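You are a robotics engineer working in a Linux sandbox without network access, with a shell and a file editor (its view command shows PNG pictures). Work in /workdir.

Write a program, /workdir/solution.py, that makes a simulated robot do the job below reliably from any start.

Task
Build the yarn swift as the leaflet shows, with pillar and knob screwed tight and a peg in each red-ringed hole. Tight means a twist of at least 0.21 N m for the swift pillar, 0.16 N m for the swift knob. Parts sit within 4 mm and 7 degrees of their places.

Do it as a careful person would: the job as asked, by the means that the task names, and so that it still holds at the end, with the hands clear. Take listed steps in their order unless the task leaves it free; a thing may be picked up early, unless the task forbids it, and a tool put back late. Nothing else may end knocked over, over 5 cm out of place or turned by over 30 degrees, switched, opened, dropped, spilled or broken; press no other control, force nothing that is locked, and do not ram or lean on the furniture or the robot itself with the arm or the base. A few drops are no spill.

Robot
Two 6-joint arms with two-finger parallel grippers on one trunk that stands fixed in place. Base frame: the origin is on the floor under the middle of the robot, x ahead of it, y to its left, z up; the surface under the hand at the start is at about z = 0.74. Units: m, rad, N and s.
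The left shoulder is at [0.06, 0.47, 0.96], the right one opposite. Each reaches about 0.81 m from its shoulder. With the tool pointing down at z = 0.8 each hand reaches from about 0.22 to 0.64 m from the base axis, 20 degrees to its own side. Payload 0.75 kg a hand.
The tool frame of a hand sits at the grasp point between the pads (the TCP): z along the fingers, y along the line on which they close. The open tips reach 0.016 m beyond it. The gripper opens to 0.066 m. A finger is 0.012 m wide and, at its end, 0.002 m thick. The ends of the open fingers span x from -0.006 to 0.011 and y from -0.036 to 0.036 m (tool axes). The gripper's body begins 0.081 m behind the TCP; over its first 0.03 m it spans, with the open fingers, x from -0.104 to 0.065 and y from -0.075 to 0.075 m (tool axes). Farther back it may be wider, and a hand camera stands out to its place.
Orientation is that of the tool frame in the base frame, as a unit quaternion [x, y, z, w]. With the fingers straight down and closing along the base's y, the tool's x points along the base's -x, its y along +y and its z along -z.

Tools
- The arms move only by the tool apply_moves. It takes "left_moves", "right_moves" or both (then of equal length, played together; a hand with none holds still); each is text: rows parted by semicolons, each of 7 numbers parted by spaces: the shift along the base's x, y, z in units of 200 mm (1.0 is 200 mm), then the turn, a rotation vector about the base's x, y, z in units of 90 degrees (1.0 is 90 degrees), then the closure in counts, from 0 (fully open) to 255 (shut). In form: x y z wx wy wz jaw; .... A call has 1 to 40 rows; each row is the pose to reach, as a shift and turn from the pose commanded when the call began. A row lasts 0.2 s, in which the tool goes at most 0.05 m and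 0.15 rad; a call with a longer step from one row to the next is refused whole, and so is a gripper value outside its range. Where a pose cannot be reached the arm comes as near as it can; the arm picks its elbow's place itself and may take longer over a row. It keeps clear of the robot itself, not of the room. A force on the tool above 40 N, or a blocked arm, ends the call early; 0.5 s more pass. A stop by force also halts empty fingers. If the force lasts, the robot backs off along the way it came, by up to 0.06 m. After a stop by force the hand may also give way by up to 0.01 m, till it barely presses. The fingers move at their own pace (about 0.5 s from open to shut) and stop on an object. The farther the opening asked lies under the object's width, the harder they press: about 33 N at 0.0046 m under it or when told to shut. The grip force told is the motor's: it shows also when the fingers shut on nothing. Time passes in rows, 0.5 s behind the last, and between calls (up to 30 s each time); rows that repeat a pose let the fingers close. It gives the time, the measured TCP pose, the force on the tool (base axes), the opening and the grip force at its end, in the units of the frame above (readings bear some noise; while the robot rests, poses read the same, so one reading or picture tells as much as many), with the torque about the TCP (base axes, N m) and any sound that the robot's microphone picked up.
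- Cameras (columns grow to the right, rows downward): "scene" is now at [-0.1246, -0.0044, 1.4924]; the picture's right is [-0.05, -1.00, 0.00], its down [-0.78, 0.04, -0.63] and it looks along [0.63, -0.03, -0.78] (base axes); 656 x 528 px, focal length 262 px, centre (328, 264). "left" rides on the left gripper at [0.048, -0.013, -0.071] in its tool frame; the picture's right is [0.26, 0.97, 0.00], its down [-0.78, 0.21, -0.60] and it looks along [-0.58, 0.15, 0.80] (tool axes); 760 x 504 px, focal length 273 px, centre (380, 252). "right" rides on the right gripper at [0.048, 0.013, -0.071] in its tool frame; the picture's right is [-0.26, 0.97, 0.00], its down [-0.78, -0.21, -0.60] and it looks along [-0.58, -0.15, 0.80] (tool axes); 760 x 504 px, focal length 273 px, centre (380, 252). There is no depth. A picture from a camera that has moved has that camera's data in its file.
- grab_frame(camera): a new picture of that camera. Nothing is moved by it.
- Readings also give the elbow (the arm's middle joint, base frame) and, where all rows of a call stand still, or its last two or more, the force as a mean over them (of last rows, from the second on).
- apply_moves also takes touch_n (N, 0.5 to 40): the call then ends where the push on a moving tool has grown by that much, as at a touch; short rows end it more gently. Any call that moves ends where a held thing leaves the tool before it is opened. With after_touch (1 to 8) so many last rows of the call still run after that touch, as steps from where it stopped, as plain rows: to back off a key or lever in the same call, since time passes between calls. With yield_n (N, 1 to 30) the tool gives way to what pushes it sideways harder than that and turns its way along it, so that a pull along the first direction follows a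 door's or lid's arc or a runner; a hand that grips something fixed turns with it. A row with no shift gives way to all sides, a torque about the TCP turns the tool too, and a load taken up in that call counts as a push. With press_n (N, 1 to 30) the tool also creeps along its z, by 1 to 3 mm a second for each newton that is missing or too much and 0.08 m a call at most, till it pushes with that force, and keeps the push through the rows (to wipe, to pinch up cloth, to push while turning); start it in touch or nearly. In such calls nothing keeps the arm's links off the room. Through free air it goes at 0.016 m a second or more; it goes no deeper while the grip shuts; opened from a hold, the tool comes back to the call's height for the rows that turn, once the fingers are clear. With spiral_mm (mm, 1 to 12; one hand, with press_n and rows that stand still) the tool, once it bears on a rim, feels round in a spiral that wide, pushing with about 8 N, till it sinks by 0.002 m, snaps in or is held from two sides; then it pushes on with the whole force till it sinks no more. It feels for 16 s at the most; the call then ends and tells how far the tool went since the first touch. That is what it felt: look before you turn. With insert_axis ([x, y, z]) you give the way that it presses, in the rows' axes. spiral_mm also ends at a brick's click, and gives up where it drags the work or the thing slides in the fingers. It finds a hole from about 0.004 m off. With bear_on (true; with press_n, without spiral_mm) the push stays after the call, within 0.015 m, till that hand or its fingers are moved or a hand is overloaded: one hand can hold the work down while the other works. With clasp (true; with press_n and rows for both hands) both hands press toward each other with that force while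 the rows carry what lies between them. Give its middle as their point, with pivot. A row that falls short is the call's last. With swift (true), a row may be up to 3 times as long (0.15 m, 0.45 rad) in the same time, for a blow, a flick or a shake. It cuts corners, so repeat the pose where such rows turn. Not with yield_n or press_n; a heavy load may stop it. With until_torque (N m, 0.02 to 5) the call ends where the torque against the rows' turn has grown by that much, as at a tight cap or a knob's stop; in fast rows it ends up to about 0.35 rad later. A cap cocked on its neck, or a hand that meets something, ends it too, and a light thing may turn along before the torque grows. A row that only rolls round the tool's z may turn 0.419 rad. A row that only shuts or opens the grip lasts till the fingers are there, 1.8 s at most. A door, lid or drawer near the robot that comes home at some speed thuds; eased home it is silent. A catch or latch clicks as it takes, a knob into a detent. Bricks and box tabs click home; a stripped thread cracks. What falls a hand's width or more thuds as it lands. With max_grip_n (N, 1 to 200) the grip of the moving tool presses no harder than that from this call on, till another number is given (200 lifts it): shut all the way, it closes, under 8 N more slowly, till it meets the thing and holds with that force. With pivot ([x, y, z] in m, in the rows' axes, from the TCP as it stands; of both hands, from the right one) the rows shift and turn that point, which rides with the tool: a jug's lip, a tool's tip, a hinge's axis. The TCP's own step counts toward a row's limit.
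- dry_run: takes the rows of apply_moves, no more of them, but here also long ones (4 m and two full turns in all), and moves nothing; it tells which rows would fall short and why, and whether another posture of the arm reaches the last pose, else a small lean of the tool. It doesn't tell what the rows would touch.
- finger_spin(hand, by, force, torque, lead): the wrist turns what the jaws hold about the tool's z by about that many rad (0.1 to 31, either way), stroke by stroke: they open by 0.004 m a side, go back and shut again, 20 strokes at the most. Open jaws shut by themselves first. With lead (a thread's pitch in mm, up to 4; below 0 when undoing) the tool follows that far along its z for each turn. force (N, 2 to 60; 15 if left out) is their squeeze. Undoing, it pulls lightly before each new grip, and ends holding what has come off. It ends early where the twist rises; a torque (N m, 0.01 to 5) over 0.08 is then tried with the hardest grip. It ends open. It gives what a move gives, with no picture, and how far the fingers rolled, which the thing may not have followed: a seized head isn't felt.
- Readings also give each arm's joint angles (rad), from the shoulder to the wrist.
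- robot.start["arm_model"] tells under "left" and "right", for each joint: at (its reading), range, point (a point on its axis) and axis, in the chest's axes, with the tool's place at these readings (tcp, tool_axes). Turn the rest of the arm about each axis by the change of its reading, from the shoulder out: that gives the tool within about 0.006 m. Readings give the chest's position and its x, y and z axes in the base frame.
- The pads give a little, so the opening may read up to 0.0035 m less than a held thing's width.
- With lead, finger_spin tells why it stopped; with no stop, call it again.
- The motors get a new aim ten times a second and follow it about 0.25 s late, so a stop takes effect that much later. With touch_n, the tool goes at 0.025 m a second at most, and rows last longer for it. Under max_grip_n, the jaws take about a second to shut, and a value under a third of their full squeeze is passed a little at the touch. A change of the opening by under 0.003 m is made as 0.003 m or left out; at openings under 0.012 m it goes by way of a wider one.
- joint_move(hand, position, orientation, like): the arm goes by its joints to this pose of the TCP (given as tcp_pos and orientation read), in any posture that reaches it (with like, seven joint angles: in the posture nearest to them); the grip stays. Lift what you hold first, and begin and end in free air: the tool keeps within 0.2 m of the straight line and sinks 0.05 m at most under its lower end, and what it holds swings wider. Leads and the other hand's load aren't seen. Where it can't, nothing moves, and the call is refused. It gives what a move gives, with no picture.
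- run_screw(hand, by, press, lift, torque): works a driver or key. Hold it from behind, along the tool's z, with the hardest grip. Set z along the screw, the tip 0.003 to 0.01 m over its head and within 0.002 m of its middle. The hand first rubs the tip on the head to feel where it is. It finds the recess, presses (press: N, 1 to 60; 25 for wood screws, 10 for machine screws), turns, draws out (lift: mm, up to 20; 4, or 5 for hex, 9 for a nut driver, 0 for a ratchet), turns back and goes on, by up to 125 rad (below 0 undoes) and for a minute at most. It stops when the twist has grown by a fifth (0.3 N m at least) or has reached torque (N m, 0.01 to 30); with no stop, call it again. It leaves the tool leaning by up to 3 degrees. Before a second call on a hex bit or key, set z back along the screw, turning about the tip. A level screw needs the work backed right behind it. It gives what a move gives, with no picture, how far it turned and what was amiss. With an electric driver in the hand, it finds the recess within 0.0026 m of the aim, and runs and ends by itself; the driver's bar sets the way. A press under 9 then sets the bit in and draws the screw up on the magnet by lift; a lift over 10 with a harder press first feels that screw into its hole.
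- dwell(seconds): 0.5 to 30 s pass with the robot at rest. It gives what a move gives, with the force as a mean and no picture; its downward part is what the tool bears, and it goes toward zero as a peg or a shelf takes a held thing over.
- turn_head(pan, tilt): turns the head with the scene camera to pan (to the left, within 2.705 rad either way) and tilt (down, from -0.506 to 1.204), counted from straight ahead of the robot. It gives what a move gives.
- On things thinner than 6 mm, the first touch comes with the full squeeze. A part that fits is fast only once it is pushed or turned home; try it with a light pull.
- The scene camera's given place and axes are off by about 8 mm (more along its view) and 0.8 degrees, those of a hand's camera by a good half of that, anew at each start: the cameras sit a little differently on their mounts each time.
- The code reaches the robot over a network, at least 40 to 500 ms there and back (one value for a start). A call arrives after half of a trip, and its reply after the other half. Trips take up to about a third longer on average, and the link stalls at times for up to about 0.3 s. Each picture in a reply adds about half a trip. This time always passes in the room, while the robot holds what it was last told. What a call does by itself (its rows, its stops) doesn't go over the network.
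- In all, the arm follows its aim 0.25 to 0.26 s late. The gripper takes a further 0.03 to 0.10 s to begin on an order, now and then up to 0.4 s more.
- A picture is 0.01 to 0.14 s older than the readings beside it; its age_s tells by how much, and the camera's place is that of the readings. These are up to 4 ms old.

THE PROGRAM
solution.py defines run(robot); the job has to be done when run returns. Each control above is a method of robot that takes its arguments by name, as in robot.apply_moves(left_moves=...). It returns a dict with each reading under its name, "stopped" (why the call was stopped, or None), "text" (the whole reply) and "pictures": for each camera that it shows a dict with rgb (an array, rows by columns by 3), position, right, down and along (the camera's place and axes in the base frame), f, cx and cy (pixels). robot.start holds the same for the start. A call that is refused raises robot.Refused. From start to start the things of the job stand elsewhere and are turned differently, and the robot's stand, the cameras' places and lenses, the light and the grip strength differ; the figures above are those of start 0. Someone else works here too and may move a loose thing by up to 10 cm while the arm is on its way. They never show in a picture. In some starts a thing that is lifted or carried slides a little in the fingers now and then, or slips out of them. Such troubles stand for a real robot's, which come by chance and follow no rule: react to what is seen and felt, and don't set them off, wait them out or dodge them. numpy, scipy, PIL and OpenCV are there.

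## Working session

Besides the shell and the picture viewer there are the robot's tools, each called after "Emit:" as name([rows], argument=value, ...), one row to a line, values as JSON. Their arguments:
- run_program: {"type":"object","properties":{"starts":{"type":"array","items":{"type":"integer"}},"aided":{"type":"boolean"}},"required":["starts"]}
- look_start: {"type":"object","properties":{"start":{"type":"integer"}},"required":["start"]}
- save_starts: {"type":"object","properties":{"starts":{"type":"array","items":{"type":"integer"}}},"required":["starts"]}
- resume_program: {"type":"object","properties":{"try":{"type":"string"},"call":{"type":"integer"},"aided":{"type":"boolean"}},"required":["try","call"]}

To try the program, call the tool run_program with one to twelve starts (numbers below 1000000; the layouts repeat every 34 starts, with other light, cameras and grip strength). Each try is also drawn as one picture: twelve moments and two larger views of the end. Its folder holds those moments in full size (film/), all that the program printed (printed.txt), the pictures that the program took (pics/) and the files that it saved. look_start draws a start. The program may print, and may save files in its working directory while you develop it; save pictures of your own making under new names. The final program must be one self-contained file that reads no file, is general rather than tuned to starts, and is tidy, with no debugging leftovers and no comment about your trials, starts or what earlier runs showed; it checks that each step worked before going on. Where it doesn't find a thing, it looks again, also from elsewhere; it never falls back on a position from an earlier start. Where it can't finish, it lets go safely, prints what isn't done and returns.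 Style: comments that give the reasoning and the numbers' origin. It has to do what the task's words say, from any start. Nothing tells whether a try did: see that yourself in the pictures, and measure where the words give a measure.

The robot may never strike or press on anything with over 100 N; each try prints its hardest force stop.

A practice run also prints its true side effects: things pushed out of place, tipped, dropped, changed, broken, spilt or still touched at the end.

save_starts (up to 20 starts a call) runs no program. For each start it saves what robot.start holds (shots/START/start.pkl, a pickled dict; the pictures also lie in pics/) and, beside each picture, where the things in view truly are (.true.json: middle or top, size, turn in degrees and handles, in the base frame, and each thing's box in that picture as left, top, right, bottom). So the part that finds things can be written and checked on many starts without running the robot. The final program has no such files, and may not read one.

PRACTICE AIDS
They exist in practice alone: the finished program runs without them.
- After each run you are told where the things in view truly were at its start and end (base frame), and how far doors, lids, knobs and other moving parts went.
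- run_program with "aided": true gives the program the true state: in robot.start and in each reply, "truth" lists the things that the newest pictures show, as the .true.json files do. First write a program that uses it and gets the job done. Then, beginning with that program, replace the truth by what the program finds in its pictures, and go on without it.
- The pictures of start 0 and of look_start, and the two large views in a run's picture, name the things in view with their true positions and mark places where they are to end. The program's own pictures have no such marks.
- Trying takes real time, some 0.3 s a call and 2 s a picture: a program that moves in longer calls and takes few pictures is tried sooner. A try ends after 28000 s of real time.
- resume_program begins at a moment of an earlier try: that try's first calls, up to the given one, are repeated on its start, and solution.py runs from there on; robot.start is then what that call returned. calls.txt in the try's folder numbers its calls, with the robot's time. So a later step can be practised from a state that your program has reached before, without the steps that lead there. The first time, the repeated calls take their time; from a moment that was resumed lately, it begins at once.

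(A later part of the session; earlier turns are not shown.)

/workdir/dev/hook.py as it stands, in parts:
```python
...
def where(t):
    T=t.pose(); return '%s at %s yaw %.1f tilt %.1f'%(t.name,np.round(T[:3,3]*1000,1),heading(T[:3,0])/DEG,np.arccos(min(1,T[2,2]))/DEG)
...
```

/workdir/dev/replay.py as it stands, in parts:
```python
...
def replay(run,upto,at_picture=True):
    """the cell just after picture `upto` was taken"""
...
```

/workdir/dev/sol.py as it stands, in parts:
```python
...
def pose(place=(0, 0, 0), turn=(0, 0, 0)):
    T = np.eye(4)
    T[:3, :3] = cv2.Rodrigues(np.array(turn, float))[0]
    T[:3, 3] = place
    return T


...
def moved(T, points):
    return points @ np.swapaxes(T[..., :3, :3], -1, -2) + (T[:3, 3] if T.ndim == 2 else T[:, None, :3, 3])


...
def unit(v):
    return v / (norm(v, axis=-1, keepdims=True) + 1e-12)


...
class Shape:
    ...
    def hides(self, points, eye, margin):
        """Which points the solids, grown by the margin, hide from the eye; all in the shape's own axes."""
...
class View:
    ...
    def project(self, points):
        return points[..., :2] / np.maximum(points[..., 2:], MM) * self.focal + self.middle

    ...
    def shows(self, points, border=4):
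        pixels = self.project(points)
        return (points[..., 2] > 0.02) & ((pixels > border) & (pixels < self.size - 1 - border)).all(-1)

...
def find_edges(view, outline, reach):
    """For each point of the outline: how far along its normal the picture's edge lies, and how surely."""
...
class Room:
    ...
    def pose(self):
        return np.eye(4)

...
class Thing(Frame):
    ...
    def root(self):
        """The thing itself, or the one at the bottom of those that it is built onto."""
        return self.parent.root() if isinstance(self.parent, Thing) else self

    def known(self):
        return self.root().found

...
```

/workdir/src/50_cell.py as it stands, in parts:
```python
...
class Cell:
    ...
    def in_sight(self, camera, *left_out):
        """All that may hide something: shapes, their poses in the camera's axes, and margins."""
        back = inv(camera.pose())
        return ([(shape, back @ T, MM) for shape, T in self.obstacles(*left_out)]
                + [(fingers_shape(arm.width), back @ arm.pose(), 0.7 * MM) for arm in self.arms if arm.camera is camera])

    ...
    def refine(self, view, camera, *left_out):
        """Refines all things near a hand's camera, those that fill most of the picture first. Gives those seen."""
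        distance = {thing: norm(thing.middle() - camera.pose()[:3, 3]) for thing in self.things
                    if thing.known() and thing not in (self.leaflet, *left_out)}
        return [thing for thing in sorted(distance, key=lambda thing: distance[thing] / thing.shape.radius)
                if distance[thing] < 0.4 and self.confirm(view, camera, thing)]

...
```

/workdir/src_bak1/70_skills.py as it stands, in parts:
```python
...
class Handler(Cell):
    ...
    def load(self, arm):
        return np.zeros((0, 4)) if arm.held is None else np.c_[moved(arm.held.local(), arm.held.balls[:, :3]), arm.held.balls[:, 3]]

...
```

View /workdir/dev/t.png

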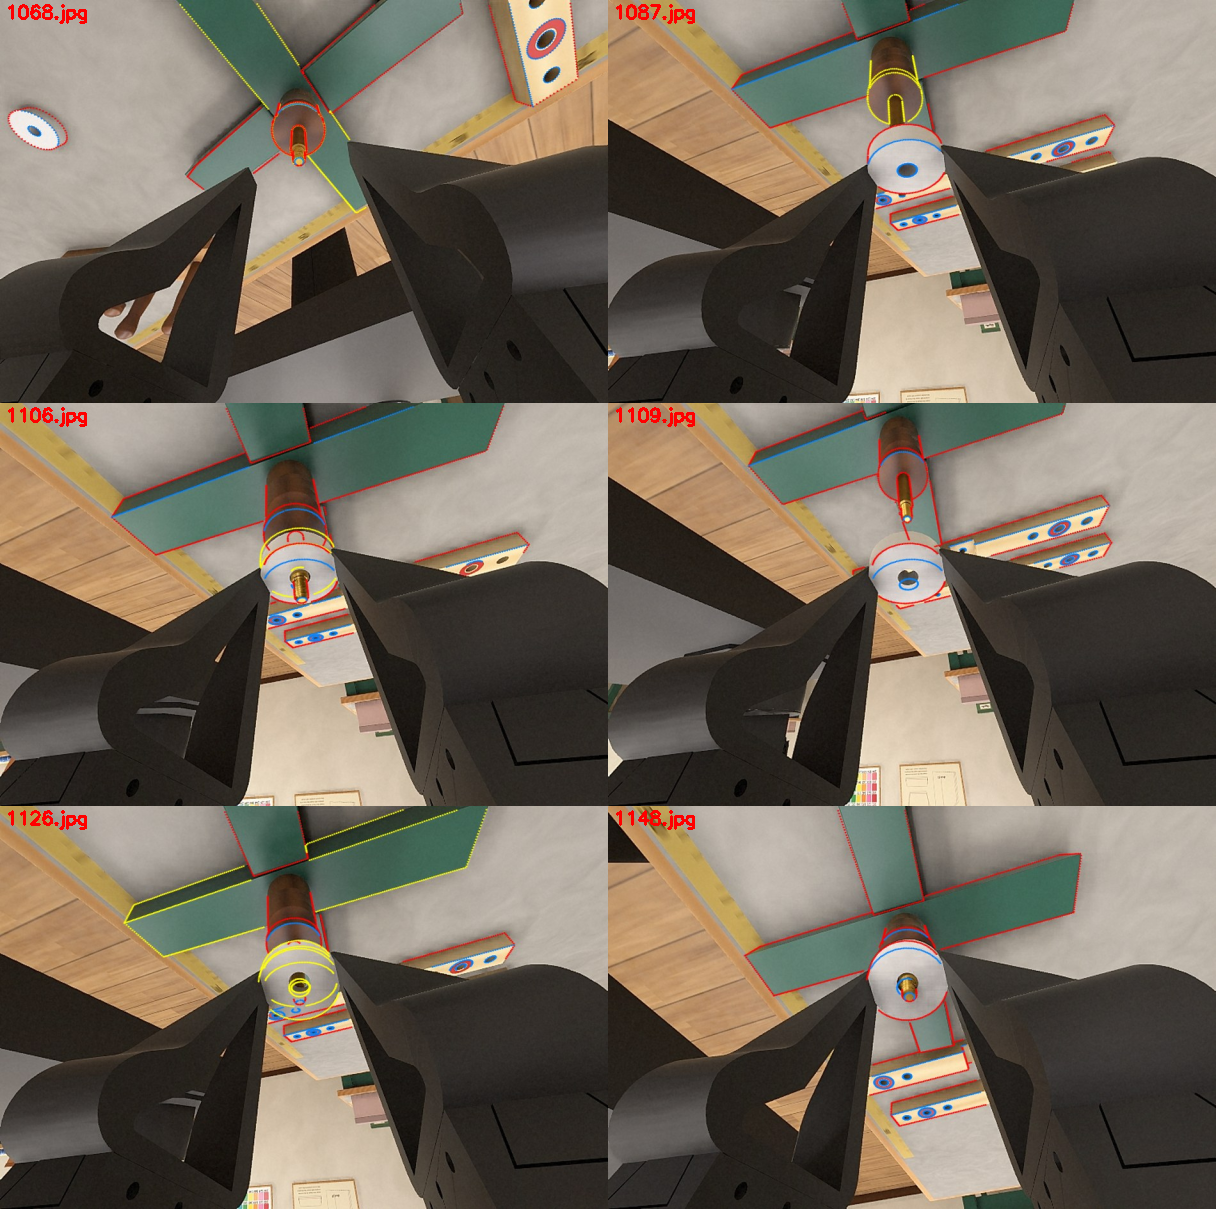

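```bash
cd /workdir; export OMP_NUM_THREADS=1; cat > dev/t37.py <<'EOF'
from replay import *
import glob,collections
rows=collections.defaultdict(list)
for run in sys.argv[1:]:
  for f in sorted(glob.glob('/workdir/runs/%s/st/*.pkl'%run))[8:]:
    c=replay(run,int(os.path.basename(f)[:-4])); v,cam=c.last
    if cam is c.head: continue
    seen=c.refine(v,cam)
    for t,(L,W,H) in ((c.foot,(120,18,22)),(c.cross,(120,18,22)),(c.lower,(160,15,18)),(c.upper,(160,15,18)),(c.block,(100,30,20))):
        if not t.known() or not any(s.root() is t.root() for s in seen): continue
        T=inv(cam.pose())@t.pose(); eye=inv(T)[:3,3]; oth=c.in_sight(cam,t)
        for sg in (-1,1):
            xs=np.r_[np.arange(25,L-3,4),-np.arange(25,L-3,4)]
            P=[np.c_[xs,0*xs+sg*W,0*xs+z]*MM for z in (H,0)]
            cos=sg*(eye[1]-sg*W*MM)/norm(eye-P[0],axis=1)
            ok=v.shows(moved(T,P[0]),8)&v.shows(moved(T,P[1]),8)&(norm(eye-P[0],axis=1)<0.3)
            for p in P:
                for s,pl,m in oth: ok&=~s.hides(moved(inv(pl)@T,p),inv(pl)[:3,3],m+MM)
            if ok.sum()<3 or eye[2]<0.03: continue
            px=[v.project(moved(T,p[ok])) for p in P]; d=unit(v.project(moved(T,P[0][ok]+X*MM))-px[0]); n=d[:,::-1]*[1,-1]
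            n*=np.sign(np.sum(n*(v.project(moved(T,P[0][ok]+sg*Y*MM))-px[0]),1))[:,None]
            wid=np.sum((px[1]-px[0])*n,1); res=[]
            for q,rim in ((px[0],False),(px[1],True),(px[0],True)):
                class O: pass
                o=O(); o.pixels=q; o.normals=n; o.paints=np.full(len(q),t.shape.paint); o.rim=np.full(len(q),rim)
                off,w,col=find_edges(v,o,2); res+=[np.where(w>0,off,np.nan)]
            rows[t.shape.paint].append(np.c_[cos[ok],wid,np.array(res).T])
pickle.dump(dict(rows),open('/tmp/edges_%s.pkl'%sys.argv[1],'wb'))
EOF
python3 dev/t37.py 033_start0 033_start6 & python3 dev/t37.py 033_start4 033_start2; wait; python3 - <<'EOF'
import pickle,numpy as np
R={}
for f in ('033_start0','033_start4'):
    for k,v in pickle.load(open('/tmp/edges_%s.pkl'%f,'rb')).items(): R.setdefault(k,[]).extend(v)
for k,v in R.items():
    a=np.vstack(v); print('paint',k,' cos: n width | top as crease: hit, median | bottom: hit, median | top as rim')
    b=[-1,-.2,-.05,0,.03,.06,.1,.14,.18,.23,.3,.4,.6,1]
    for lo,hi in zip(b,b[1:]):
        s=a[(a[:,0]>lo)&(a[:,0]<=hi)]
        if len(s)>10: print('%5.2f %5d %5.1f'%(lo,len(s),np.median(s[:,1])),*['| %3d%% %5.2f (far %2d%%)'%(100*np.mean(abs(s[:,j])<1),np.nanmedian(s[:,j]),100*np.mean(abs(s[:,j])>=1)) for j in (2,3,4)])
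EOF
```

```text
paint 0  cos: n width | top as crease: hit, median | bottom: hit, median | top as rim
-1.00  6023 -14.8 |  82% -0.04 (far  7%) |   0% -0.09 (far  0%) |  82% -0.04 (far  7%)
-0.20  2126  -5.6 |  90% -0.01 (far  4%) |   1%  1.14 (far  4%) |  90% -0.01 (far  4%)
-0.05  1297  -1.3 |  91% -0.06 (far  7%) |  49%  0.53 (far 18%) |  91% -0.05 (far  6%)
 0.00   469   0.6 |  78%  0.00 (far 17%) |  77% -0.37 (far 18%) |  78%  0.05 (far 17%)
 0.03   108   1.6 |  37%  0.97 (far 56%) |  56% -0.49 (far 25%) |  37%  0.97 (far 56%)
 0.06   273   3.9 |  41%  0.53 (far 21%) |  41% -0.33 (far 31%) |  40%  0.60 (far 22%)
 0.10   625   5.3 |  54%  0.11 (far 16%) |  48%  0.21 (far 11%) |  55%  0.20 (far 16%)
 0.14   783   7.4 |  70% -0.33 (far 10%) |  70% -0.04 (far  7%) |  70% -0.30 (far 10%)
 0.18   734  10.8 |  87% -0.15 (far  4%) |  74% -0.01 (far 10%) |  87% -0.15 (far  4%)
 0.23   355  12.8 |  73% -0.13 (far 14%) |  74% -0.06 (far 13%) |  73% -0.13 (far 14%)
 0.30   416  16.8 |  75%  0.05 (far  9%) |  75% -0.09 (far 13%) |  75%  0.05 (far  9%)
 0.40   741  15.7 |  83%  0.12 (far 13%) |  79% -0.35 (far 16%) |  83%  0.12 (far 13%)
 0.60   121  28.9 |  85%  0.33 (far 13%) |  94% -0.41 (far  5%) |  85%  0.33 (far 13%)
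paint 1  cos: n width | top as crease: hit, median | bottom: hit, median | top as rim
-1.00  4706 -17.8 |  90% -0.06 (far  5%) |  14% -0.01 (far  9%) |  90% -0.06 (far  5%)
-0.20  1577  -7.8 |  91% -0.00 (far  2%) |  11% -0.01 (far  8%) |  91% -0.00 (far  2%)
-0.05  1134  -0.8 |  99%  0.02 (far  0%) |  60%  0.63 (far 23%) |  99%  0.02 (far  0%)
 0.00   411   0.7 |  76%  0.21 (far  8%) |  80% -0.07 (far 11%) |  75%  0.22 (far  9%)
 0.03   175   1.7 |  66%  0.52 (far 28%) |  81% -0.28 (far 15%) |  67%  0.52 (far 28%)
 0.06    94   3.7 |  96% -0.11 (far  2%) |  96% -0.03 (far  3%) |  84% -0.04 (far 14%)
 0.10   188   5.0 |  87%  0.04 (far 11%) |  80%  0.02 (far 18%) |  87%  0.06 (far 11%)
 0.14   262   7.5 |  95%  0.35 (far  4%) |  94%  0.08 (far  4%) |  95%  0.35 (far  4%)
 0.18   408   9.1 |  87%  0.27 (far 10%) |  90%  0.25 (far  6%) |  87%  0.27 (far 10%)
 0.23   642  14.5 |  85%  0.27 (far 13%) |  92%  0.28 (far  6%) |  85%  0.27 (far 13%)
 0.30   811  14.5 |  88%  0.27 (far 11%) |  92%  0.02 (far  7%) |  88%  0.27 (far 11%)
 0.40  1117  18.5 |  93%  0.16 (far  5%) |  94%  0.01 (far  4%) |  93%  0.16 (far  5%)
 0.60  1543  21.5 |  94%  0.09 (far  4%) |  94%  0.00 (far  4%) |  94%  0.09 (far  4%)
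paint 5  cos: n width | top as crease: hit, median | bottom: hit, median | top as rim
-1.00   710 -18.4 |  95% -0.06 (far  1%) |   9%  0.25 (far  6%) |  95% -0.06 (far  1%)
-0.20   225  -4.7 |  98%  0.07 (far  0%) |   4%  0.44 (far  6%) |  98%  0.07 (far  0%)
 0.03    54   1.9 |  12%  1.34 (far 72%) |  88% -0.10 (far 11%) |  12%  1.34 (far 72%)
 0.14    24  10.6 | 100%  0.07 (far  0%) | 100% -0.00 (far  0%) | 100%  0.07 (far  0%)
 0.18    47  12.0 | 100%  0.09 (far  0%) | 100%  0.05 (far  0%) | 100%  0.09 (far  0%)
 0.23    59  14.2 |  96%  0.10 (far  3%) | 100% -0.00 (far  0%) |  96%  0.10 (far  3%)
 0.30   153  14.9 |  96%  0.18 (far  3%) |  98%  0.03 (far  1%) |  96%  0.18 (far  3%)
 0.40   338  21.9 | 100%  0.28 (far  0%) |  91%  0.08 (far  5%) | 100%  0.28 (far  0%)
 0.60   431  27.1 |  95%  0.20 (far  1%) |  96%  0.07 (far  2%) |  95%  0.20 (far  1%)
```

```bash
cd /workdir; ls; ls src dev runs | head -150; wc -l src/*
```

```text
dev
pics
runs
shots
solution.py
src
src_bak1
start0
dev:
__pycache__
build.py
cams.pkl
colors.py
cp_a.pkl
cp_b.pkl
cp_c.pkl
cp_d.pkl
cp_e.pkl
cp_g.pkl
cp_h.pkl
cp_i.pkl
cp_j.pkl
cp_k.pkl
cp_l.pkl
cp_m.pkl
dv.py
ed.py
ex.py
f0.txt
f1.txt
fake.py
fall.sh
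fing.pkl
fk
hook.py
k0.py
keep.pkl
lay.py
layouts.pkl
lg.sh
lib0.py
m0.png
m1.png
m2.png
mont.py
off.py
prof.py
replay.py
res.pkl
scenes.pkl
sk.py
sol.py
t.png
t1.py
t10.py
t11.py
t12.py
t13.py
t14.py
t15.py
t16.py
t17.py
t18.py
t19.py
t2.png
t2.py
t20.py
t21.py
t22.py
t23.py
t24.py
t25.py
t26.py
t27.py
t28.py
t29.py
t3.py
t30.py
t31.py
t32.py
t33.py
t34.py
t35.py
t36.py
t37.py
t4.py
t5.py
t6.py
t7.py
t8.py
t9.py
tile.py
top.py
v0.py
x_pillar.py

runs:
002_start1
004_start0
005_start5
006_start5
007_start5
008_start30
009_start5
010_start5
011_start5
012_start5
013_start5
014_start5
015_start5
016_start5
017_start5
018_start5
019_start5
020_start5
021_start5
022_start5
023_start5
024_start5
025_start5
026_start5
027_start5
028_start5
029_start5
030_start0
030_start1
030_start10
030_start11
030_start2
030_start3
030_start4
030_start5
030_start6
030_start7
030_start8
030_start9
031_start6
032_start6
033_start0
033_start2
033_start4
033_start6

src:
10_geometry.py
20_shapes.py
30_vision.py
40_arm.py
45_parts.py
50_cell.py
60_plan.py
65_find.py
70_skills.py
75_fit.py
80_build.py
  141 src/10_geometry.py
  171 src/20_shapes.py
  388 src/30_vision.py
  187 src/40_arm.py
  107 src/45_parts.py
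  141 src/50_cell.py
  141 src/60_plan.py
   93 src/65_find.py
   71 src/70_skills.py
  134 src/75_fit.py
  233 src/80_build.py
 1807 total
```

```bash
cd /workdir; cat src/10_* src/20_* src/30_*
```

```text
import functools
import itertools
from dataclasses import dataclass

import cv2
import numpy as np
from scipy.spatial import ConvexHull
from scipy.spatial.transform import Rotation

MM, DEG = 1e-3, np.pi / 180
X, Y, Z = np.eye(3)
TABLE = 0.74  # height of the table top, from the task
inv, norm = np.linalg.inv, np.linalg.norm


class Trouble(Exception):
    """A step did not come off; the text says what was seen."""


# ---------------------------------------------------------------- poses
# A pose is a 4 x 4 matrix; a twist is a small shift followed by a rotation vector.

def pose(place=(0, 0, 0), turn=(0, 0, 0)):
    T = np.eye(4)
    T[:3, :3] = cv2.Rodrigues(np.array(turn, float))[0]
    T[:3, 3] = place
    return T


def turned(axis, angle):
    return pose(turn=axis * angle)


def raised(T, height):
    return pose(Z * height) @ T


def nudge(twist):
    return pose(twist[:3], twist[3:])


def twist_of(T):
    return np.r_[T[:3, 3], Rotation.from_matrix(T[:3, :3]).as_rotvec()]


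def step_between(A, B):
    """Shift and turn from A to B along the base's axes, as apply_moves counts them."""
    return np.r_[B[:3, 3] - A[:3, 3], twist_of(B @ inv(A))[3:]]


def moved(T, points):
    return points @ np.swapaxes(T[..., :3, :3], -1, -2) + (T[:3, 3] if T.ndim == 2 else T[:, None, :3, 3])


def adjoint(T):
    """Takes a twist in T's own axes to one about the origin of the axes that T is given in."""
    A = np.zeros((6, 6))
    A[:3, :3] = A[3:, 3:] = T[:3, :3]
    A[:3, 3:] = np.cross(T[:3, 3], T[:3, :3].T).T
    return A


def unit(v):
    return v / (norm(v, axis=-1, keepdims=True) + 1e-12)


def ramp(value, zero, one):
    return np.clip((value - zero) / (one - zero), 0, 1)


def spread(shift, turn):
    """Six standard deviations from millimetres and degrees, one for all axes or one for each."""
    return np.r_[np.ones(3) * shift * MM, np.ones(3) * turn * DEG]


def heading(direction):
    return np.arctan2(direction[1], direction[0])


def wrapped(angle, period=2 * np.pi):
    return (angle + period / 2) % period - period / 2


# ---------------------------------------------------------------- the arms' geometry
# Lengths and ranges are those of robot.start["arm_model"]. Six of the seven listed joints move:
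# base, shoulder, elbow, forearm roll, wrist pitch and tool roll. The right arm's side is +1.

UPPER_ARM, FOREARM, HAND_LENGTH, CRANK = 0.3058, 0.300, 0.200, 0.1965


def shoulder(side):
    return np.array([0.06, -0.47 * side, 0.96])


def forward(side, q):
    """The tool's pose at the joint angles q, and each joint's twist about the base's origin."""
    T, twists = pose(shoulder(side)), []
    for axis, angle, length in ((side * Z, q[0], 0), (Y, q[1] + CRANK, UPPER_ARM), (Y, q[2] - CRANK, FOREARM),
                                (side * Z, q[3], 0), (Y, q[4], HAND_LENGTH), (side * Z, q[5], 0)):
        twists.append(np.r_[T[:3, 3], T[:3, :3] @ axis])
        T = T @ turned(axis, angle) @ pose(Z * length)
    points, axes = np.split(np.array(twists), 2, axis=1)
    return T, np.c_[np.cross(points, axes), axes].T


def linkage(side, q):
    """The tool's poses and the elbow's places for a stack of joint angles."""
    upper, fore = (Rotation.from_euler("ZY", np.c_[side * q[:, 0], pitch]) for pitch in (q[:, 1] + CRANK, q[:, 1] + q[:, 2]))
    hand = fore * Rotation.from_euler("ZYZ", q[:, 3:] * [side, 1, side])
    elbow = shoulder(side) + upper.apply(UPPER_ARM * Z)
    T = np.tile(np.eye(4), (len(q), 1, 1))
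    T[:, :3, :3], T[:, :3, 3] = hand.as_matrix(), elbow + fore.apply(FOREARM * Z) + hand.apply(HAND_LENGTH * Z)
    return T, elbow


def backward(side, T):
    """Both sets of joint angles, wrist up and wrist down, for a stack of tool poses.

    Out of reach, the elbow comes out straight."""
    wrist = T[:, :3, 3] - HAND_LENGTH * T[:, :3, 2] - shoulder(side)
    span = norm(wrist, axis=1)
    bend = np.arccos(np.clip((span ** 2 - UPPER_ARM ** 2 - FOREARM ** 2) / (2 * UPPER_ARM * FOREARM), -1, 1))
    lean = np.arccos(wrist[:, 2] / span) - np.arctan2(FOREARM * np.sin(bend), UPPER_ARM + FOREARM * np.cos(bend))
    yaw = np.arctan2(wrist[:, 1], wrist[:, 0])
    R = np.swapaxes(Rotation.from_euler("ZY", np.c_[yaw, lean + bend]).as_matrix(), 1, 2) @ T[:, :3, :3]
    return np.array([np.c_[side * yaw, lean - CRANK, bend + CRANK, side * np.arctan2(flip * R[:, 1, 2], flip * R[:, 0, 2]),
                           flip * np.arccos(np.clip(R[:, 2, 2], -1, 1)),
                           side * np.arctan2(flip * R[:, 2, 1], -flip * R[:, 2, 0])] for flip in (1, -1)])


def near_angles(side, T, like):
    """The joint angles for each of the poses that are nearest to `like`, without a turn of the roll joints."""
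    apart = wrapped(backward(side, T) - like)
    return like + apart[abs(apart).sum(2).argmin(0), np.arange(len(T))]


def tool_pose(place, yaw=0.0, lean=0.0):
    """Fingers down, leaning toward `yaw` by `lean`; the hand's camera is on the side away from `yaw`."""
    return pose(place, Z * yaw) @ turned(Y, np.pi - lean)


# ---------------------------------------------------------------- shapes
# Sizes are in millimetres, measured in close pictures of the parts and of the fingers.

GREEN, PALE, BROWN, BRASS, WHITE, ORANGE, BLACK = range(7)
SMOOTH, CREASE, MARK = range(3)


def circle(radius, centre, count=32):
    angles = np.arange(count) * 2 * np.pi / count
    radius *= 1 + (np.pi / count) ** 2 / 3  # so that the polygon's mean radius is the one asked for
    return np.c_[radius * np.cos(angles), radius * np.sin(angles), 0 * angles] + centre


def rectangle(x0, x1, y0, y1, z):
    return np.array([(x0, y0, z), (x1, y0, z), (x1, y1, z), (x0, y1, z)], float)


class Shape:
    """Edges to be matched with pictures, and convex solids that hide things and may be bumped into."""

    def __init__(self, paint, margin=0.0):
        self.paint, self.margin = paint, margin
        self.edges = np.zeros((0, 14))  # both ends, both faces' normals, kind, paint
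        self.corners, self.planes, self.paints = [], [], []

    def add_edges(self, a, b, left, right, kind=None, paint=None):
        a, b, left, right = (v.reshape(-1, 3) for v in np.broadcast_arrays(a, b, left, right))
        kinds = np.where(np.sum(left * right, 1) < 0.5, CREASE, SMOOTH) if kind is None else np.full(len(a), kind)
        rows = np.c_[a * MM, b * MM, left, right, kinds, np.full(len(a), self.paint if paint is None else paint)]
        convex = np.sum(np.cross(left, right) * (b - a), 1) > 1e-9
        self.edges = np.vstack([self.edges, rows[convex | (kinds == MARK)]])
        return self

    def loft(self, rings, paint=None):
        """A closed surface through rings of points, each counter-clockwise about the way to the next."""
        rings = np.array(rings, float)
        ahead = np.roll(rings, -1, 1)
        sides = unit(np.cross(ahead[1:] - rings[:-1], rings[1:] - ahead[:-1]))
        cap = np.broadcast_to(unit(np.cross(rings[0], ahead[0]).sum(0)), sides[:1].shape)
        faces = np.concatenate([-cap, sides, cap])
        self.add_edges(rings[:-1], rings[1:], np.roll(sides, 1, 1), sides, paint=paint)
        return self.add_edges(rings, ahead, faces[1:], faces[:-1], paint=paint)

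    def solid(self, *rings, paint=None):
        self.paints.append(self.paint if paint is None else paint)
        self.corners.append(np.vstack(rings) * MM)
        self.planes.append(np.unique(ConvexHull(self.corners[-1]).equations.round(7), axis=0))
        points = np.vstack(self.corners)
        self.centre = (points.min(0) + points.max(0)) / 2
        self.radius = norm(points - self.centre, axis=1).max()
        return self

    def box(self, x0, x1, y0, y1, z0, z1):
        return self.solid(rectangle(x0, x1, y0, y1, z0), rectangle(x0, x1, y0, y1, z1))

    def lathe(self, profile, paint=None):
        """A turned part from its (radius, height) outline."""
        for piece in zip(profile, profile[1:]):
            if piece[1][1] > piece[0][1]:
                self.solid(*(circle(r * 0.985, Z * z, 12) for r, z in piece), paint=paint)
        return self.loft([circle(r, Z * z) for r, z in profile], paint)

    def joined(self, other, T):
        """A new shape of this one and the other, which has the pose T in its axes."""
        both = Shape(self.paint)
        placed = np.c_[moved(T, other.edges[:, :3]), moved(T, other.edges[:, 3:6]), other.edges[:, 6:9] @ T[:3, :3].T,
                       other.edges[:, 9:12] @ T[:3, :3].T, other.edges[:, 12:]]
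        both.edges = np.vstack([self.edges, placed])
        both.planes = self.planes + [planes @ inv(T) for planes in other.planes]
        return both

    def mark(self, radius, centre, normal=Z):
        ring = circle(radius, centre, 20)[::int(normal[2])]
        return self.add_edges(ring, np.roll(ring, -1, 0), normal, normal, MARK)

    def hides(self, points, eye, margin):
        """Which points the solids, grown by the margin, hide from the eye; all in the shape's own axes."""
        hidden = np.zeros(len(points), bool)
        for planes in self.planes:
            height = points @ planes[:, :3].T + planes[:, 3] - margin
            rate = (eye - points) @ planes[:, :3].T + 1e-15
            crossing = -height / rate
            hidden |= np.where(rate > 0, crossing, 1).min(1) > np.where(rate < 0, crossing, 0).max(1)
        return hidden

    def balls(self):
        """Points over the surface, a centimetre or so apart, as balls of no radius."""
        points = np.vstack([np.linspace(edge[:3], edge[3:6], 2 + int(norm(edge[3:6] - edge[:3]) / 0.012))
                            for edge in self.edges[self.edges[:, 12] != MARK]])
        points = points[np.unique(np.round(points / 0.009), axis=0, return_index=True)[1]]
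        return np.c_[points, np.zeros(len(points))]

    def samples(self, random, count=150):
        """Points spread through the solids, and the paint of each."""
        sizes = np.array([norm(np.ptp(corners, axis=0)) for corners in self.corners])
        chosen = np.searchsorted(np.cumsum(sizes), (np.arange(count) + 0.5) / count * sizes.sum())
        points = [random.dirichlet(np.full(len(self.corners[k]), 2 / len(self.corners[k]))) @ self.corners[k] for k in chosen]
        return np.array(points), np.array(self.paints)[chosen]

    def distance(self, points):
        """A lower bound of each point's distance from the shape, negative inside."""
        return np.min([(points @ planes[:, :3].T + planes[:, 3]).max(-1) for planes in self.planes], 0) - self.margin


def notched_bar(paint, length, width, height, notch_up, play, chamfer):
    end, wall = length / 2, width / 2 + play
    half = [(end, 0), (end, height), (wall + chamfer, height), (wall, height - chamfer), (wall, height / 2)]
    outline = half + [(-x, z) for x, z in half[::-1]]
    if not notch_up:
        outline = [(x, height - z) for x, z in outline[::-1]]
    bar = Shape(paint).loft([[(x, y, z) for x, z in outline] for y in (width / 2, -width / 2)])
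    floor = 0 if notch_up else height / 2
    bar.box(-end, end, -width / 2, width / 2, floor, floor + height / 2)
    for x0, x1 in ((-end, -wall - chamfer / 2), (wall + chamfer / 2, end)):
        bar.box(x0, x1, -width / 2, width / 2, 0, height)
    return bar


def swift_arm(notch_up):
    arm = notched_bar(PALE, 320, 30, 18, notch_up, 0.4, 1.5).mark(4.4, (0, 0, 9 if notch_up else 18))
    for sign in (-1, 1):
        for radius, x in ((5.1, 85), (5.1, 114), (5.1, 143), (11.3, 114)):
            arm.mark(radius, (sign * x, 0, 18))
    return arm


# A finger's sections (x from, x to, inner y, outer y, z) in the tool's axes, with y counted from its pad.
FINGER = np.array([(-1.6, 8.4, 0, 1.55, 14.7), (-12, 14.5, 2.8, 14.7, -15.3), (-20.7, 19.6, 5.2, 25.6, -40.3),
                   (-28, 32, 4, 26, -53), (-28, 32, 4, 26, -62), (-22, 29, 4, 26, -78)])


def finger_rings(sections, sign, width):
    return [rectangle(x0, x1, *sorted(sign * (y + width / MM / 2) for y in (y0, y1)), z) for x0, x1, y0, y1, z in sections]


def fingers_shape(width):
    """Both fingers at this opening. Only the straight edges of the tips are matched with pictures."""
    fingers = Shape(BLACK)
    for sign in (-1, 1):
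        rings = finger_rings(FINGER, sign, width)
        fingers.loft(rings[1::-1]).solid(*rings[:3]).solid(*rings[2:])
    fingers.edges = fingers.edges[fingers.edges[:, 5] > 0]
    fingers.edges[:, 12] = SMOOTH
    return fingers


@functools.lru_cache(maxsize=200)
def hand_balls(side, width):
    """Balls (x, y, z, radius) that cover the hand: fingers, rail, camera, the block opposite it, motor and wrist."""
    heights = (14.7, 7, -2, -12, -22, -32, -43, -55, -67)
    sections = np.array([np.interp(-np.array(heights), -FINGER[:, 4], column) for column in FINGER.T]).T
    rings = np.array([finger_rings(sections, sign, width) for sign in (-1, 1)])
    points = np.concatenate([rings, (rings + np.roll(rings, 1, 2))[:, :, 1::2] / 2], 2).reshape(-1, 3)
    body = ([(x, y, -88, 14) for x in (-10, 10) for y in range(-64, 65, 16)]
            + [(54, 13 * side, -83, 15), (35, 10 * side, -87, 8), (-55, 0, -122, 22), (-8, 0, -115, 38)]
            + [(x, y, -118, 24) for x in (-98, -78) for y in (-10, 10)] + [(0, 0, z, 45) for z in (-160, -200)])
    return np.vstack([np.c_[points, 0 * points[:, 0]], body]) * MM


STUDDED_FOOT = notched_bar(GREEN, 240, 36, 22, True, 0.5, 2).lathe([(3, 11), (3, 33), (2, 34)], BRASS)
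CROSS_FOOT = notched_bar(GREEN, 240, 36, 22, False, 0.5, 2).mark(3.8, (0, 0, 22))
LOWER_BAR, UPPER_BAR = swift_arm(True), swift_arm(False)
PILLAR = (Shape(BROWN).lathe([(15, 0), (15, 34), (11, 40), (16, 45.8), (16, 50)])
          .lathe([(4, 50), (4, 77.4), (2.9, 78.4), (2.9, 87.5), (2, 89.3)], BRASS))
RING = Shape(WHITE).lathe([(17, 0), (17, 9)]).mark(4.3, (0, 0, 9))
KNOB = Shape(BROWN).lathe([(8.5, 0), (8.5, 4)], BRASS).lathe([(14, 4), (14, 18.6), (7.4, 24)])
PEG = Shape(BROWN).lathe([(3.8, 0), (4.8, 1.2), (4.8, 15.8), (8, 15.8), (8, 61), (6.4, 76.5), (9, 89.6), (9, 94.8), (4.2, 99)])
BLOCK = Shape(ORANGE).loft([rectangle(-100, 100, -30, 30, z) for z in (0, 20)]).box(-100, 100, -30, 30, 0, 20)
# The leaflet is an A3 card that leans back. Only the head keeps track of it, so the hands stay a little farther off.
CARD = np.array([[(x, 0, 0), (x, 1, 0), (x, 147, 265), (x, 146, 265)] for x in (-210, 210)])
LEAFLET = Shape(WHITE, margin=0.01).loft(CARD).solid(*CARD)
# ---------------------------------------------------------------- pictures

def camera_pose(picture):
    T = pose(picture["position"])
    T[:3, :3] = Rotation.from_matrix(np.c_[picture["right"], picture["down"], picture["along"]]).as_matrix()
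    return T


def read(image, pixels):
    pixels = pixels.astype(np.float32)
    return cv2.remap(image, pixels[..., 0], pixels[..., 1], cv2.INTER_LINEAR, borderMode=cv2.BORDER_REPLICATE)


class View:
    """A picture, and for each paint a map of how well each pixel's colour agrees with it."""

    def __init__(self, picture):
        self.focal, self.middle = picture["f"], np.array([picture["cx"], picture["cy"]]) - 0.5
< truncated lines 331-419 >
...d deviation)."""
        return np.sqrt(np.percentile(np.sum(self.across @ covariance * self.across, 1), 90))

    def importance(self, covariance):
        """A weight for each point: a bar's short end tells what its long sides cannot."""
        rows = self.across * np.sqrt(self.plain)[:, None]
        leverage = np.sum(rows @ inv(rows.T @ rows + 10 * inv(covariance)) * rows, 1)
        return np.clip(leverage / leverage.mean(), 0, 6) + 0.4 * self.rim


def rough_match(view, outline, covariance, seed):
    """The likely twist that has the shape's paint inside its rim and not outside, by narrowing random trials."""
    shares = np.cumsum(outline.importance(covariance) * outline.rim)
    rim = np.searchsorted(shares, (np.arange(80) + 0.5) / 80 * shares[-1])
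    random, root = np.random.default_rng(seed), np.linalg.cholesky(covariance)
    trials = random.normal(size=(1500, 6)) * 1.3
    for width in np.geomspace(np.clip(outline.doubt(covariance) / 4, 1.5, 5), 1.5, 4):
        maps = {paint: cv2.GaussianBlur(view.paints[paint], (0, 0), width * 0.7) for paint in set(outline.paints)}
        pixels = outline.pixels[rim, None] + np.einsum("nij,kj->nki", outline.flow[rim], trials @ root.T, optimize=True)
        inner, outer = (view.paint(outline.paints[rim], pixels + side * width * outline.normals[rim, None], maps)
                        for side in (-1, 1))
        best = trials[np.argsort(0.004 * np.sum(trials ** 2, 1) - (inner - 0.8 * outer).mean(0))[:12]]
        trials = np.repeat(best, 60, 0) + random.normal(size=(720, 6)) * min(0.5, width / outline.doubt(covariance))
        trials[::60] = best
    return root @ best[0]


def find_edges(view, outline, reach):
    """For each point of the outline: how far along its normal the picture's edge lies, and how surely."""
    steps = np.arange(-reach - 2.5, reach + 2.6, 0.5)
    pixels = outline.pixels[:, None] + steps[:, None] * outline.normals[:, None]
    colours, paint = read(view.image, pixels), view.paint(outline.paints, pixels)
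    steps, inner, outer = steps[5:-5], paint[:, :-10], paint[:, 10:]
    contrast = norm(colours[:, 6:-4] - colours[:, 4:-6], axis=2)
    peak = np.zeros(contrast.shape, bool)
    peak[:, 1:-1] = (contrast[:, 1:-1] >= contrast[:, :-2]) & (contrast[:, 1:-1] > contrast[:, 2:])
    doubt = 0.1 if reach > 4 else 0.5  # close by, the edge's place counts for more than its colours
    fitting = np.where(outline.rim[:, None], (doubt + inner) * (1 + doubt - outer) / (1 + doubt) ** 2,
                       (doubt + np.maximum(inner, outer)) / (1 + doubt))
    strength = contrast ** 2 / (contrast ** 2 + 0.06 ** 2)  # the table's mottle stays under 0.03
    score = peak * (contrast > 0.035) * strength * fitting * np.exp(-0.5 * (steps / reach) ** 2)
    rows, best = np.arange(len(score)), np.clip(score.argmax(1), 1, len(steps) - 2)
    before, top, after = (contrast[rows, best + k] for k in (-1, 0, 1))
    offset = steps[best] + np.clip(0.25 * (before - after) / np.minimum(before - 2 * top + after, -1e-9), -0.5, 0.5)
    weight = strength[rows, best] * np.sqrt(fitting[rows, best]) * (score[rows, best] > 0.03)
    return offset, weight, np.where(outline.rim, inner[rows, best], np.maximum(inner, outer)[rows, best])


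@dataclass
class Match:
    T: np.ndarray  # the shape's pose in the camera's axes
    information: np.ndarray  # what the picture tells about a twist of it
    support: float  # share of the outline that lies on an edge of the picture
    weakest: float  # the same among those edges that fix the shape along one of its axes, for the worst axis
    colour: float  # share that has the right paint beside it
    surprise: float  # distance from the expected pose, in standard deviations

    def convincing(self):
        """True matches have about 0.75 to 1 for support, false ones under 0.55."""
        return self.support > 0.62 and self.weakest > 0.5 and self.surprise < 5

    def merit(self):
        return 0.7 * self.support + 0.3 * self.weakest + 0.2 * (self.colour - 0.8) - 0.004 * self.surprise ** 2


def fit_edges(view, shape, T, reaches, expected, covariance, others):
    """Draws the shape from the pose T onto the picture's edges, seeking them ever less far away."""
    stiffness = inv(covariance)
    for reach in reaches:
        outline = Outline(view, shape, T, others)
        if outline.rim.sum() < 12:
            return None
        offset, weight, colour = find_edges(view, outline, reach)
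        weight = weight * (outline.rim | (reach < 5))
        drift, twist = twist_of(inv(expected) @ T), np.zeros(6)
        for scale in np.geomspace(reach / 2, max(0.4, reach / 6), 5):
            # Neighbouring points err alike, so each counts as if good to a pixel only.
            trust = weight / (1 + ((offset - outline.across @ twist) / scale) ** 2) / np.clip(scale, 1, 2) ** 2
            information = outline.across.T @ (outline.across * trust[:, None])
            twist = np.linalg.solve(information + stiffness, outline.across.T @ (trust * offset) - stiffness @ drift)
        T = T @ nudge(twist)
    near = max(0.9, 0.3 * MM * view.focal / norm(moved(T, outline.points.mean(0))))
    on_edge = (weight > 0) & (abs(offset - outline.across @ twist) < near)
    share, drift = outline.importance(covariance), twist_of(inv(expected) @ T)
    fixing = unit(outline.across[:, :3]) ** 2 * outline.plain[:, None]
    weakest = np.min(on_edge @ fixing[:, :2] / (fixing[:, :2].sum(0) + 0.5))
    return Match(T, information, np.average(on_edge, weights=share), weakest, np.average(colour, weights=share),
                 np.sqrt(drift @ stiffness @ drift))


def match_shape(view, shape, expected, covariance, others):
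    """The best of a few fits of the shape to the picture. None if too little of it is in view."""
    outline = Outline(view, shape, expected, others)
    if outline.rim.sum() < 12:
        return None
    doubt, matches = outline.doubt(covariance), []
    for attempt in range(4 if doubt > 2.5 else 2):
        reach = np.clip(doubt * (1, 3)[attempt % 2] + 2, 3, (6, 20)[attempt % 2])
        reaches = np.r_[np.geomspace(reach, 2, 2 + int(2 * np.log(reach / 2))), 2]
        start = expected @ nudge(rough_match(view, outline, covariance, attempt)) if doubt > 2.5 else expected
        matches += filter(None, [fit_edges(view, shape, start, reaches, expected, covariance, others)])
        if matches and matches[-1].merit() > 0.88:
            break
    return max(matches, key=Match.merit, default=None)


def find_table(view, camera):
    """The table's near, right and left edge, from the largest grey patch at its height and the 15 mm rim around that."""
    grid = np.mgrid[0.15:0.95:0.005, -0.9:0.9:0.005, TABLE:TABLE + 1][..., 0].transpose(1, 2, 0)
    points = moved(inv(camera), grid)
    grey = read(view.grey.astype(np.uint8), view.project(points)) * view.shows(points)
    labels = cv2.connectedComponents(cv2.morphologyEx(grey, cv2.MORPH_OPEN, np.ones((3, 3))))[1]
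    near = np.argmax(np.sum(labels == 1 + np.bincount(labels.ravel())[1:].argmax(), 1) > 20)
    across = grid[0, grey[near:near + 30].mean(0) > 0.5, 1]
    return grid[near, 0, 0] - 0.015, across.min() - 0.015, across.max() + 0.015


def inside(table, points):
    """How far within the table's edges each point is."""
    return np.min([points[..., 0] - table[0], points[..., 1] - table[1], table[2] - points[..., 1]], 0)


def accounted_for(view, camera, others, table):
    """The pixels that show one of the other shapes, the floor around the table, or the picture's border."""
    ground = view.ground(camera, np.mgrid[:view.size[0]:2, :view.size[1]:2].T.reshape(-1, 2), TABLE)
    floor = ((inside(table, ground) < 0) & (ground[:, 0] < 0.9)).reshape((view.size[::-1] + 1) // 2)
    taken = cv2.resize(floor.astype(np.uint8), tuple(view.size.tolist()))
    taken[[0, -1]] = taken[:, [0, -1]] = 1
    for other, place, _ in others:
        for corners in (moved(place, corners) for corners in other.corners):
            if corners[:, 2].min() > 0.01:
                cv2.fillConvexPoly(taken, cv2.convexHull(view.project(corners).round().astype(np.int32)), 1)
    return cv2.dilate(taken, np.ones((3, 3))) > 0


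def seek(view, camera, shape, rests, others, table):
    """Poses on the table in which the shape covers most paint of its colour that is not yet accounted for.

    Gives the best for each way of resting and each quarter turn, if more than half of it agrees."""
    random, taken = np.random.default_rng(0), accounted_for(view, camera, others, table)
    points, paints = shape.samples(random)
    # What may be hidden counts a little against a pose, bare table fully.
    maps = {paint: np.where(taken, np.float32(0.3), view.paints[paint]) for paint in set(paints)}
    back, cell, guesses = inv(camera), 0.005 + shape.radius / 25, []

    def gain(around, trials):
        flat = (around[:, None, 0] + 1j * around[:, None, 1]) * np.exp(1j * trials[:, 2]) + trials[:, 0] + 1j * trials[:, 1]
        pixels = view.project(moved(back, np.stack(np.broadcast_arrays(flat.real, flat.imag, TABLE + around[:, None, 2]), -1)))
        u, v = (pixels - pixels.mean(0)).T
        area = np.sqrt(abs(u.var(1) * v.var(1) - (u * v).mean(1) ** 2))
        return (view.paint(paints, pixels, maps).mean(0) - 0.45) * area * (inside(table, trials) > 0)

    for rest in rests:
        centre = moved(rest, shape.centre)
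        around = moved(rest, points) - centre * [1, 1, 0]
        seeds = view.ground(camera, np.argwhere(maps[shape.paint] > 0.5)[:, ::-1], TABLE + centre[2])
        seeds = np.unique((seeds[inside(table, seeds) > 0, :2] / cell).round(), axis=0) * cell
        for quarter in np.arange(4 if len(seeds) else 0) * np.pi / 2:
            trials = np.vstack([np.c_[seeds, np.full(len(seeds), quarter + yaw)] for yaw in np.arange(0, 90, 9) * DEG])
            trials = random.permutation(trials)[:6000]
            for width in (1, 0.6, 0.35, 0.2):
                best = trials[np.argsort(-gain(around, trials))[:10]]
                trials = np.vstack([best, np.repeat(best, 40, 0) + random.normal(size=(400, 3)) * width * [cell, cell, 0.1]])
            x, y, yaw = best[0]
            guesses.append((gain(around, best[:1])[0], pose((x, y, TABLE), Z * yaw) @ pose(-centre * [1, 1, 0]) @ rest))
    most = max([0] + [value for value, _ in guesses])
    return [T for value, T in guesses if value > 0.4 * most > 0]


def shows_notch(view, shape, T):
    """Whether a bar lies notch up. Along its top the brightness then varies by 12 % or more, else by under 3 %."""
    top = shape.corners[1][:, 2].max()
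    points = np.array([[(x, y, top) for x in np.arange(-30, 31) * MM] for y in (-0.009, 0.009)])
    return np.log(read(view.image, view.project(moved(T, points))).sum(2)).std(1).mean() > 0.07


# ---------------------------------------------------------------- what is believed to be where

class Belief:
    """One Kalman filter over the errors of the joints, of the cameras' mounts and of the things' poses."""

    def __init__(self, size=240):
        self.x, self.P, self.used = np.zeros(size), np.zeros((size, size)), 0

    def reserve(self, sigma):
        index = slice(self.used, self.used + len(sigma))
        self.used += len(sigma)
        self.restart(index, np.diag(np.square(sigma)))
        return index

    def restart(self, index, covariance):
        self.x[index] = self.P[index] = self.P[:, index] = 0
        self.P[index, index] = covariance

    def measure(self, rows, misses, sigma):
        gain = self.P @ rows.T @ inv(rows @ self.P @ rows.T + np.diag(np.square(sigma)))
        self.x += gain @ misses
        self.shrink(gain @ rows @ self.P)

    def shrink(self, amount):
        self.P -= (amount + amount.T) / 2

    def relative(self, frame, base):
        """The frame's pose in the base's axes, and the twist of it that each error causes."""
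        T = frame.pose()
        return inv(base.pose()) @ T, adjoint(inv(T)) @ (frame.twists() - base.twists())

    def expect(self, frame, camera):
        """Where the camera should see the frame; one picture is trusted to 0.15 mm and 0.1 degrees at best."""
        T, rows = self.relative(frame, camera)
        floor = spread(0.1 + 0.6 * norm(T[:3, 3]), 0.1) ** 2
        return T, rows, rows @ self.P @ rows.T + np.diag(floor)

    def absorb(self, frame, camera, match):
        before = self.x.copy()
        for _ in range(3):
            T, rows, covariance = self.expect(frame, camera)
            miss = twist_of(inv(T) @ match.T) + rows @ (self.x - before)
            self.x = before + self.P @ rows.T @ np.linalg.solve(covariance, miss)
        joint = match.information @ inv(np.eye(6) + covariance @ match.information)
        self.shrink(self.P @ rows.T @ joint @ rows @ self.P)


class Room:
    """The base frame, on which every chain of frames ends."""

    def __init__(self, belief):
        self.belief = belief

    def pose(self):
        return np.eye(4)

    def twists(self):
        return np.zeros((6, len(self.belief.x)))


class Frame:
    """A pose that is known only so well and rides on a parent: the room, a hand or another frame."""

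    def __init__(self, parent, local, sigma):
        self.belief, self.parent, self.rest = parent.belief, parent, local
        self.index = self.belief.reserve(sigma)

    def local(self):
        return self.rest @ nudge(self.belief.x[self.index])

    def pose(self):
        return self.parent.pose() @ self.local()

    def twists(self):
        twists = self.parent.twists()
        twists[:, self.index] += adjoint(self.pose())
        return twists

    def covariance(self, sigma, axes):
        back = np.kron(np.eye(2), self.pose()[:3, :3].T @ axes.pose()[:3, :3])
        return back @ np.diag(np.square(sigma)) @ back.T

    def put(self, parent, local, sigma):
        """Forgets what was known. The new doubt is given along the parent's axes."""
        self.parent, self.rest = parent, local
        self.belief.x[self.index] = 0
        self.belief.restart(self.index, self.covariance(sigma, parent))

    def loosen(self, sigma, axes=None):
        self.belief.P[self.index, self.index] += self.covariance(sigma, axes or self.parent)

    def hand_over(self, parent):
        """Lets the frame ride on another parent from where it is now."""
        self.rest, rows = self.belief.relative(self, parent)
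        self.parent = parent
        self.belief.x[self.index] = 0
        self.belief.P[self.index] = rows @ self.belief.P
        self.belief.P[:, self.index] = self.belief.P @ rows.T

    def pin(self, point, direction, value, sigma):
        """Tells the filter how far along one of the parent's directions a point of the frame lies."""
        T, rows = self.belief.relative(self, self.parent)
        own = direction @ T[:3, :3]
        self.belief.measure(np.r_[own, np.cross(point, own)][None] @ rows, [value - direction @ moved(T, point)], [sigma])
```

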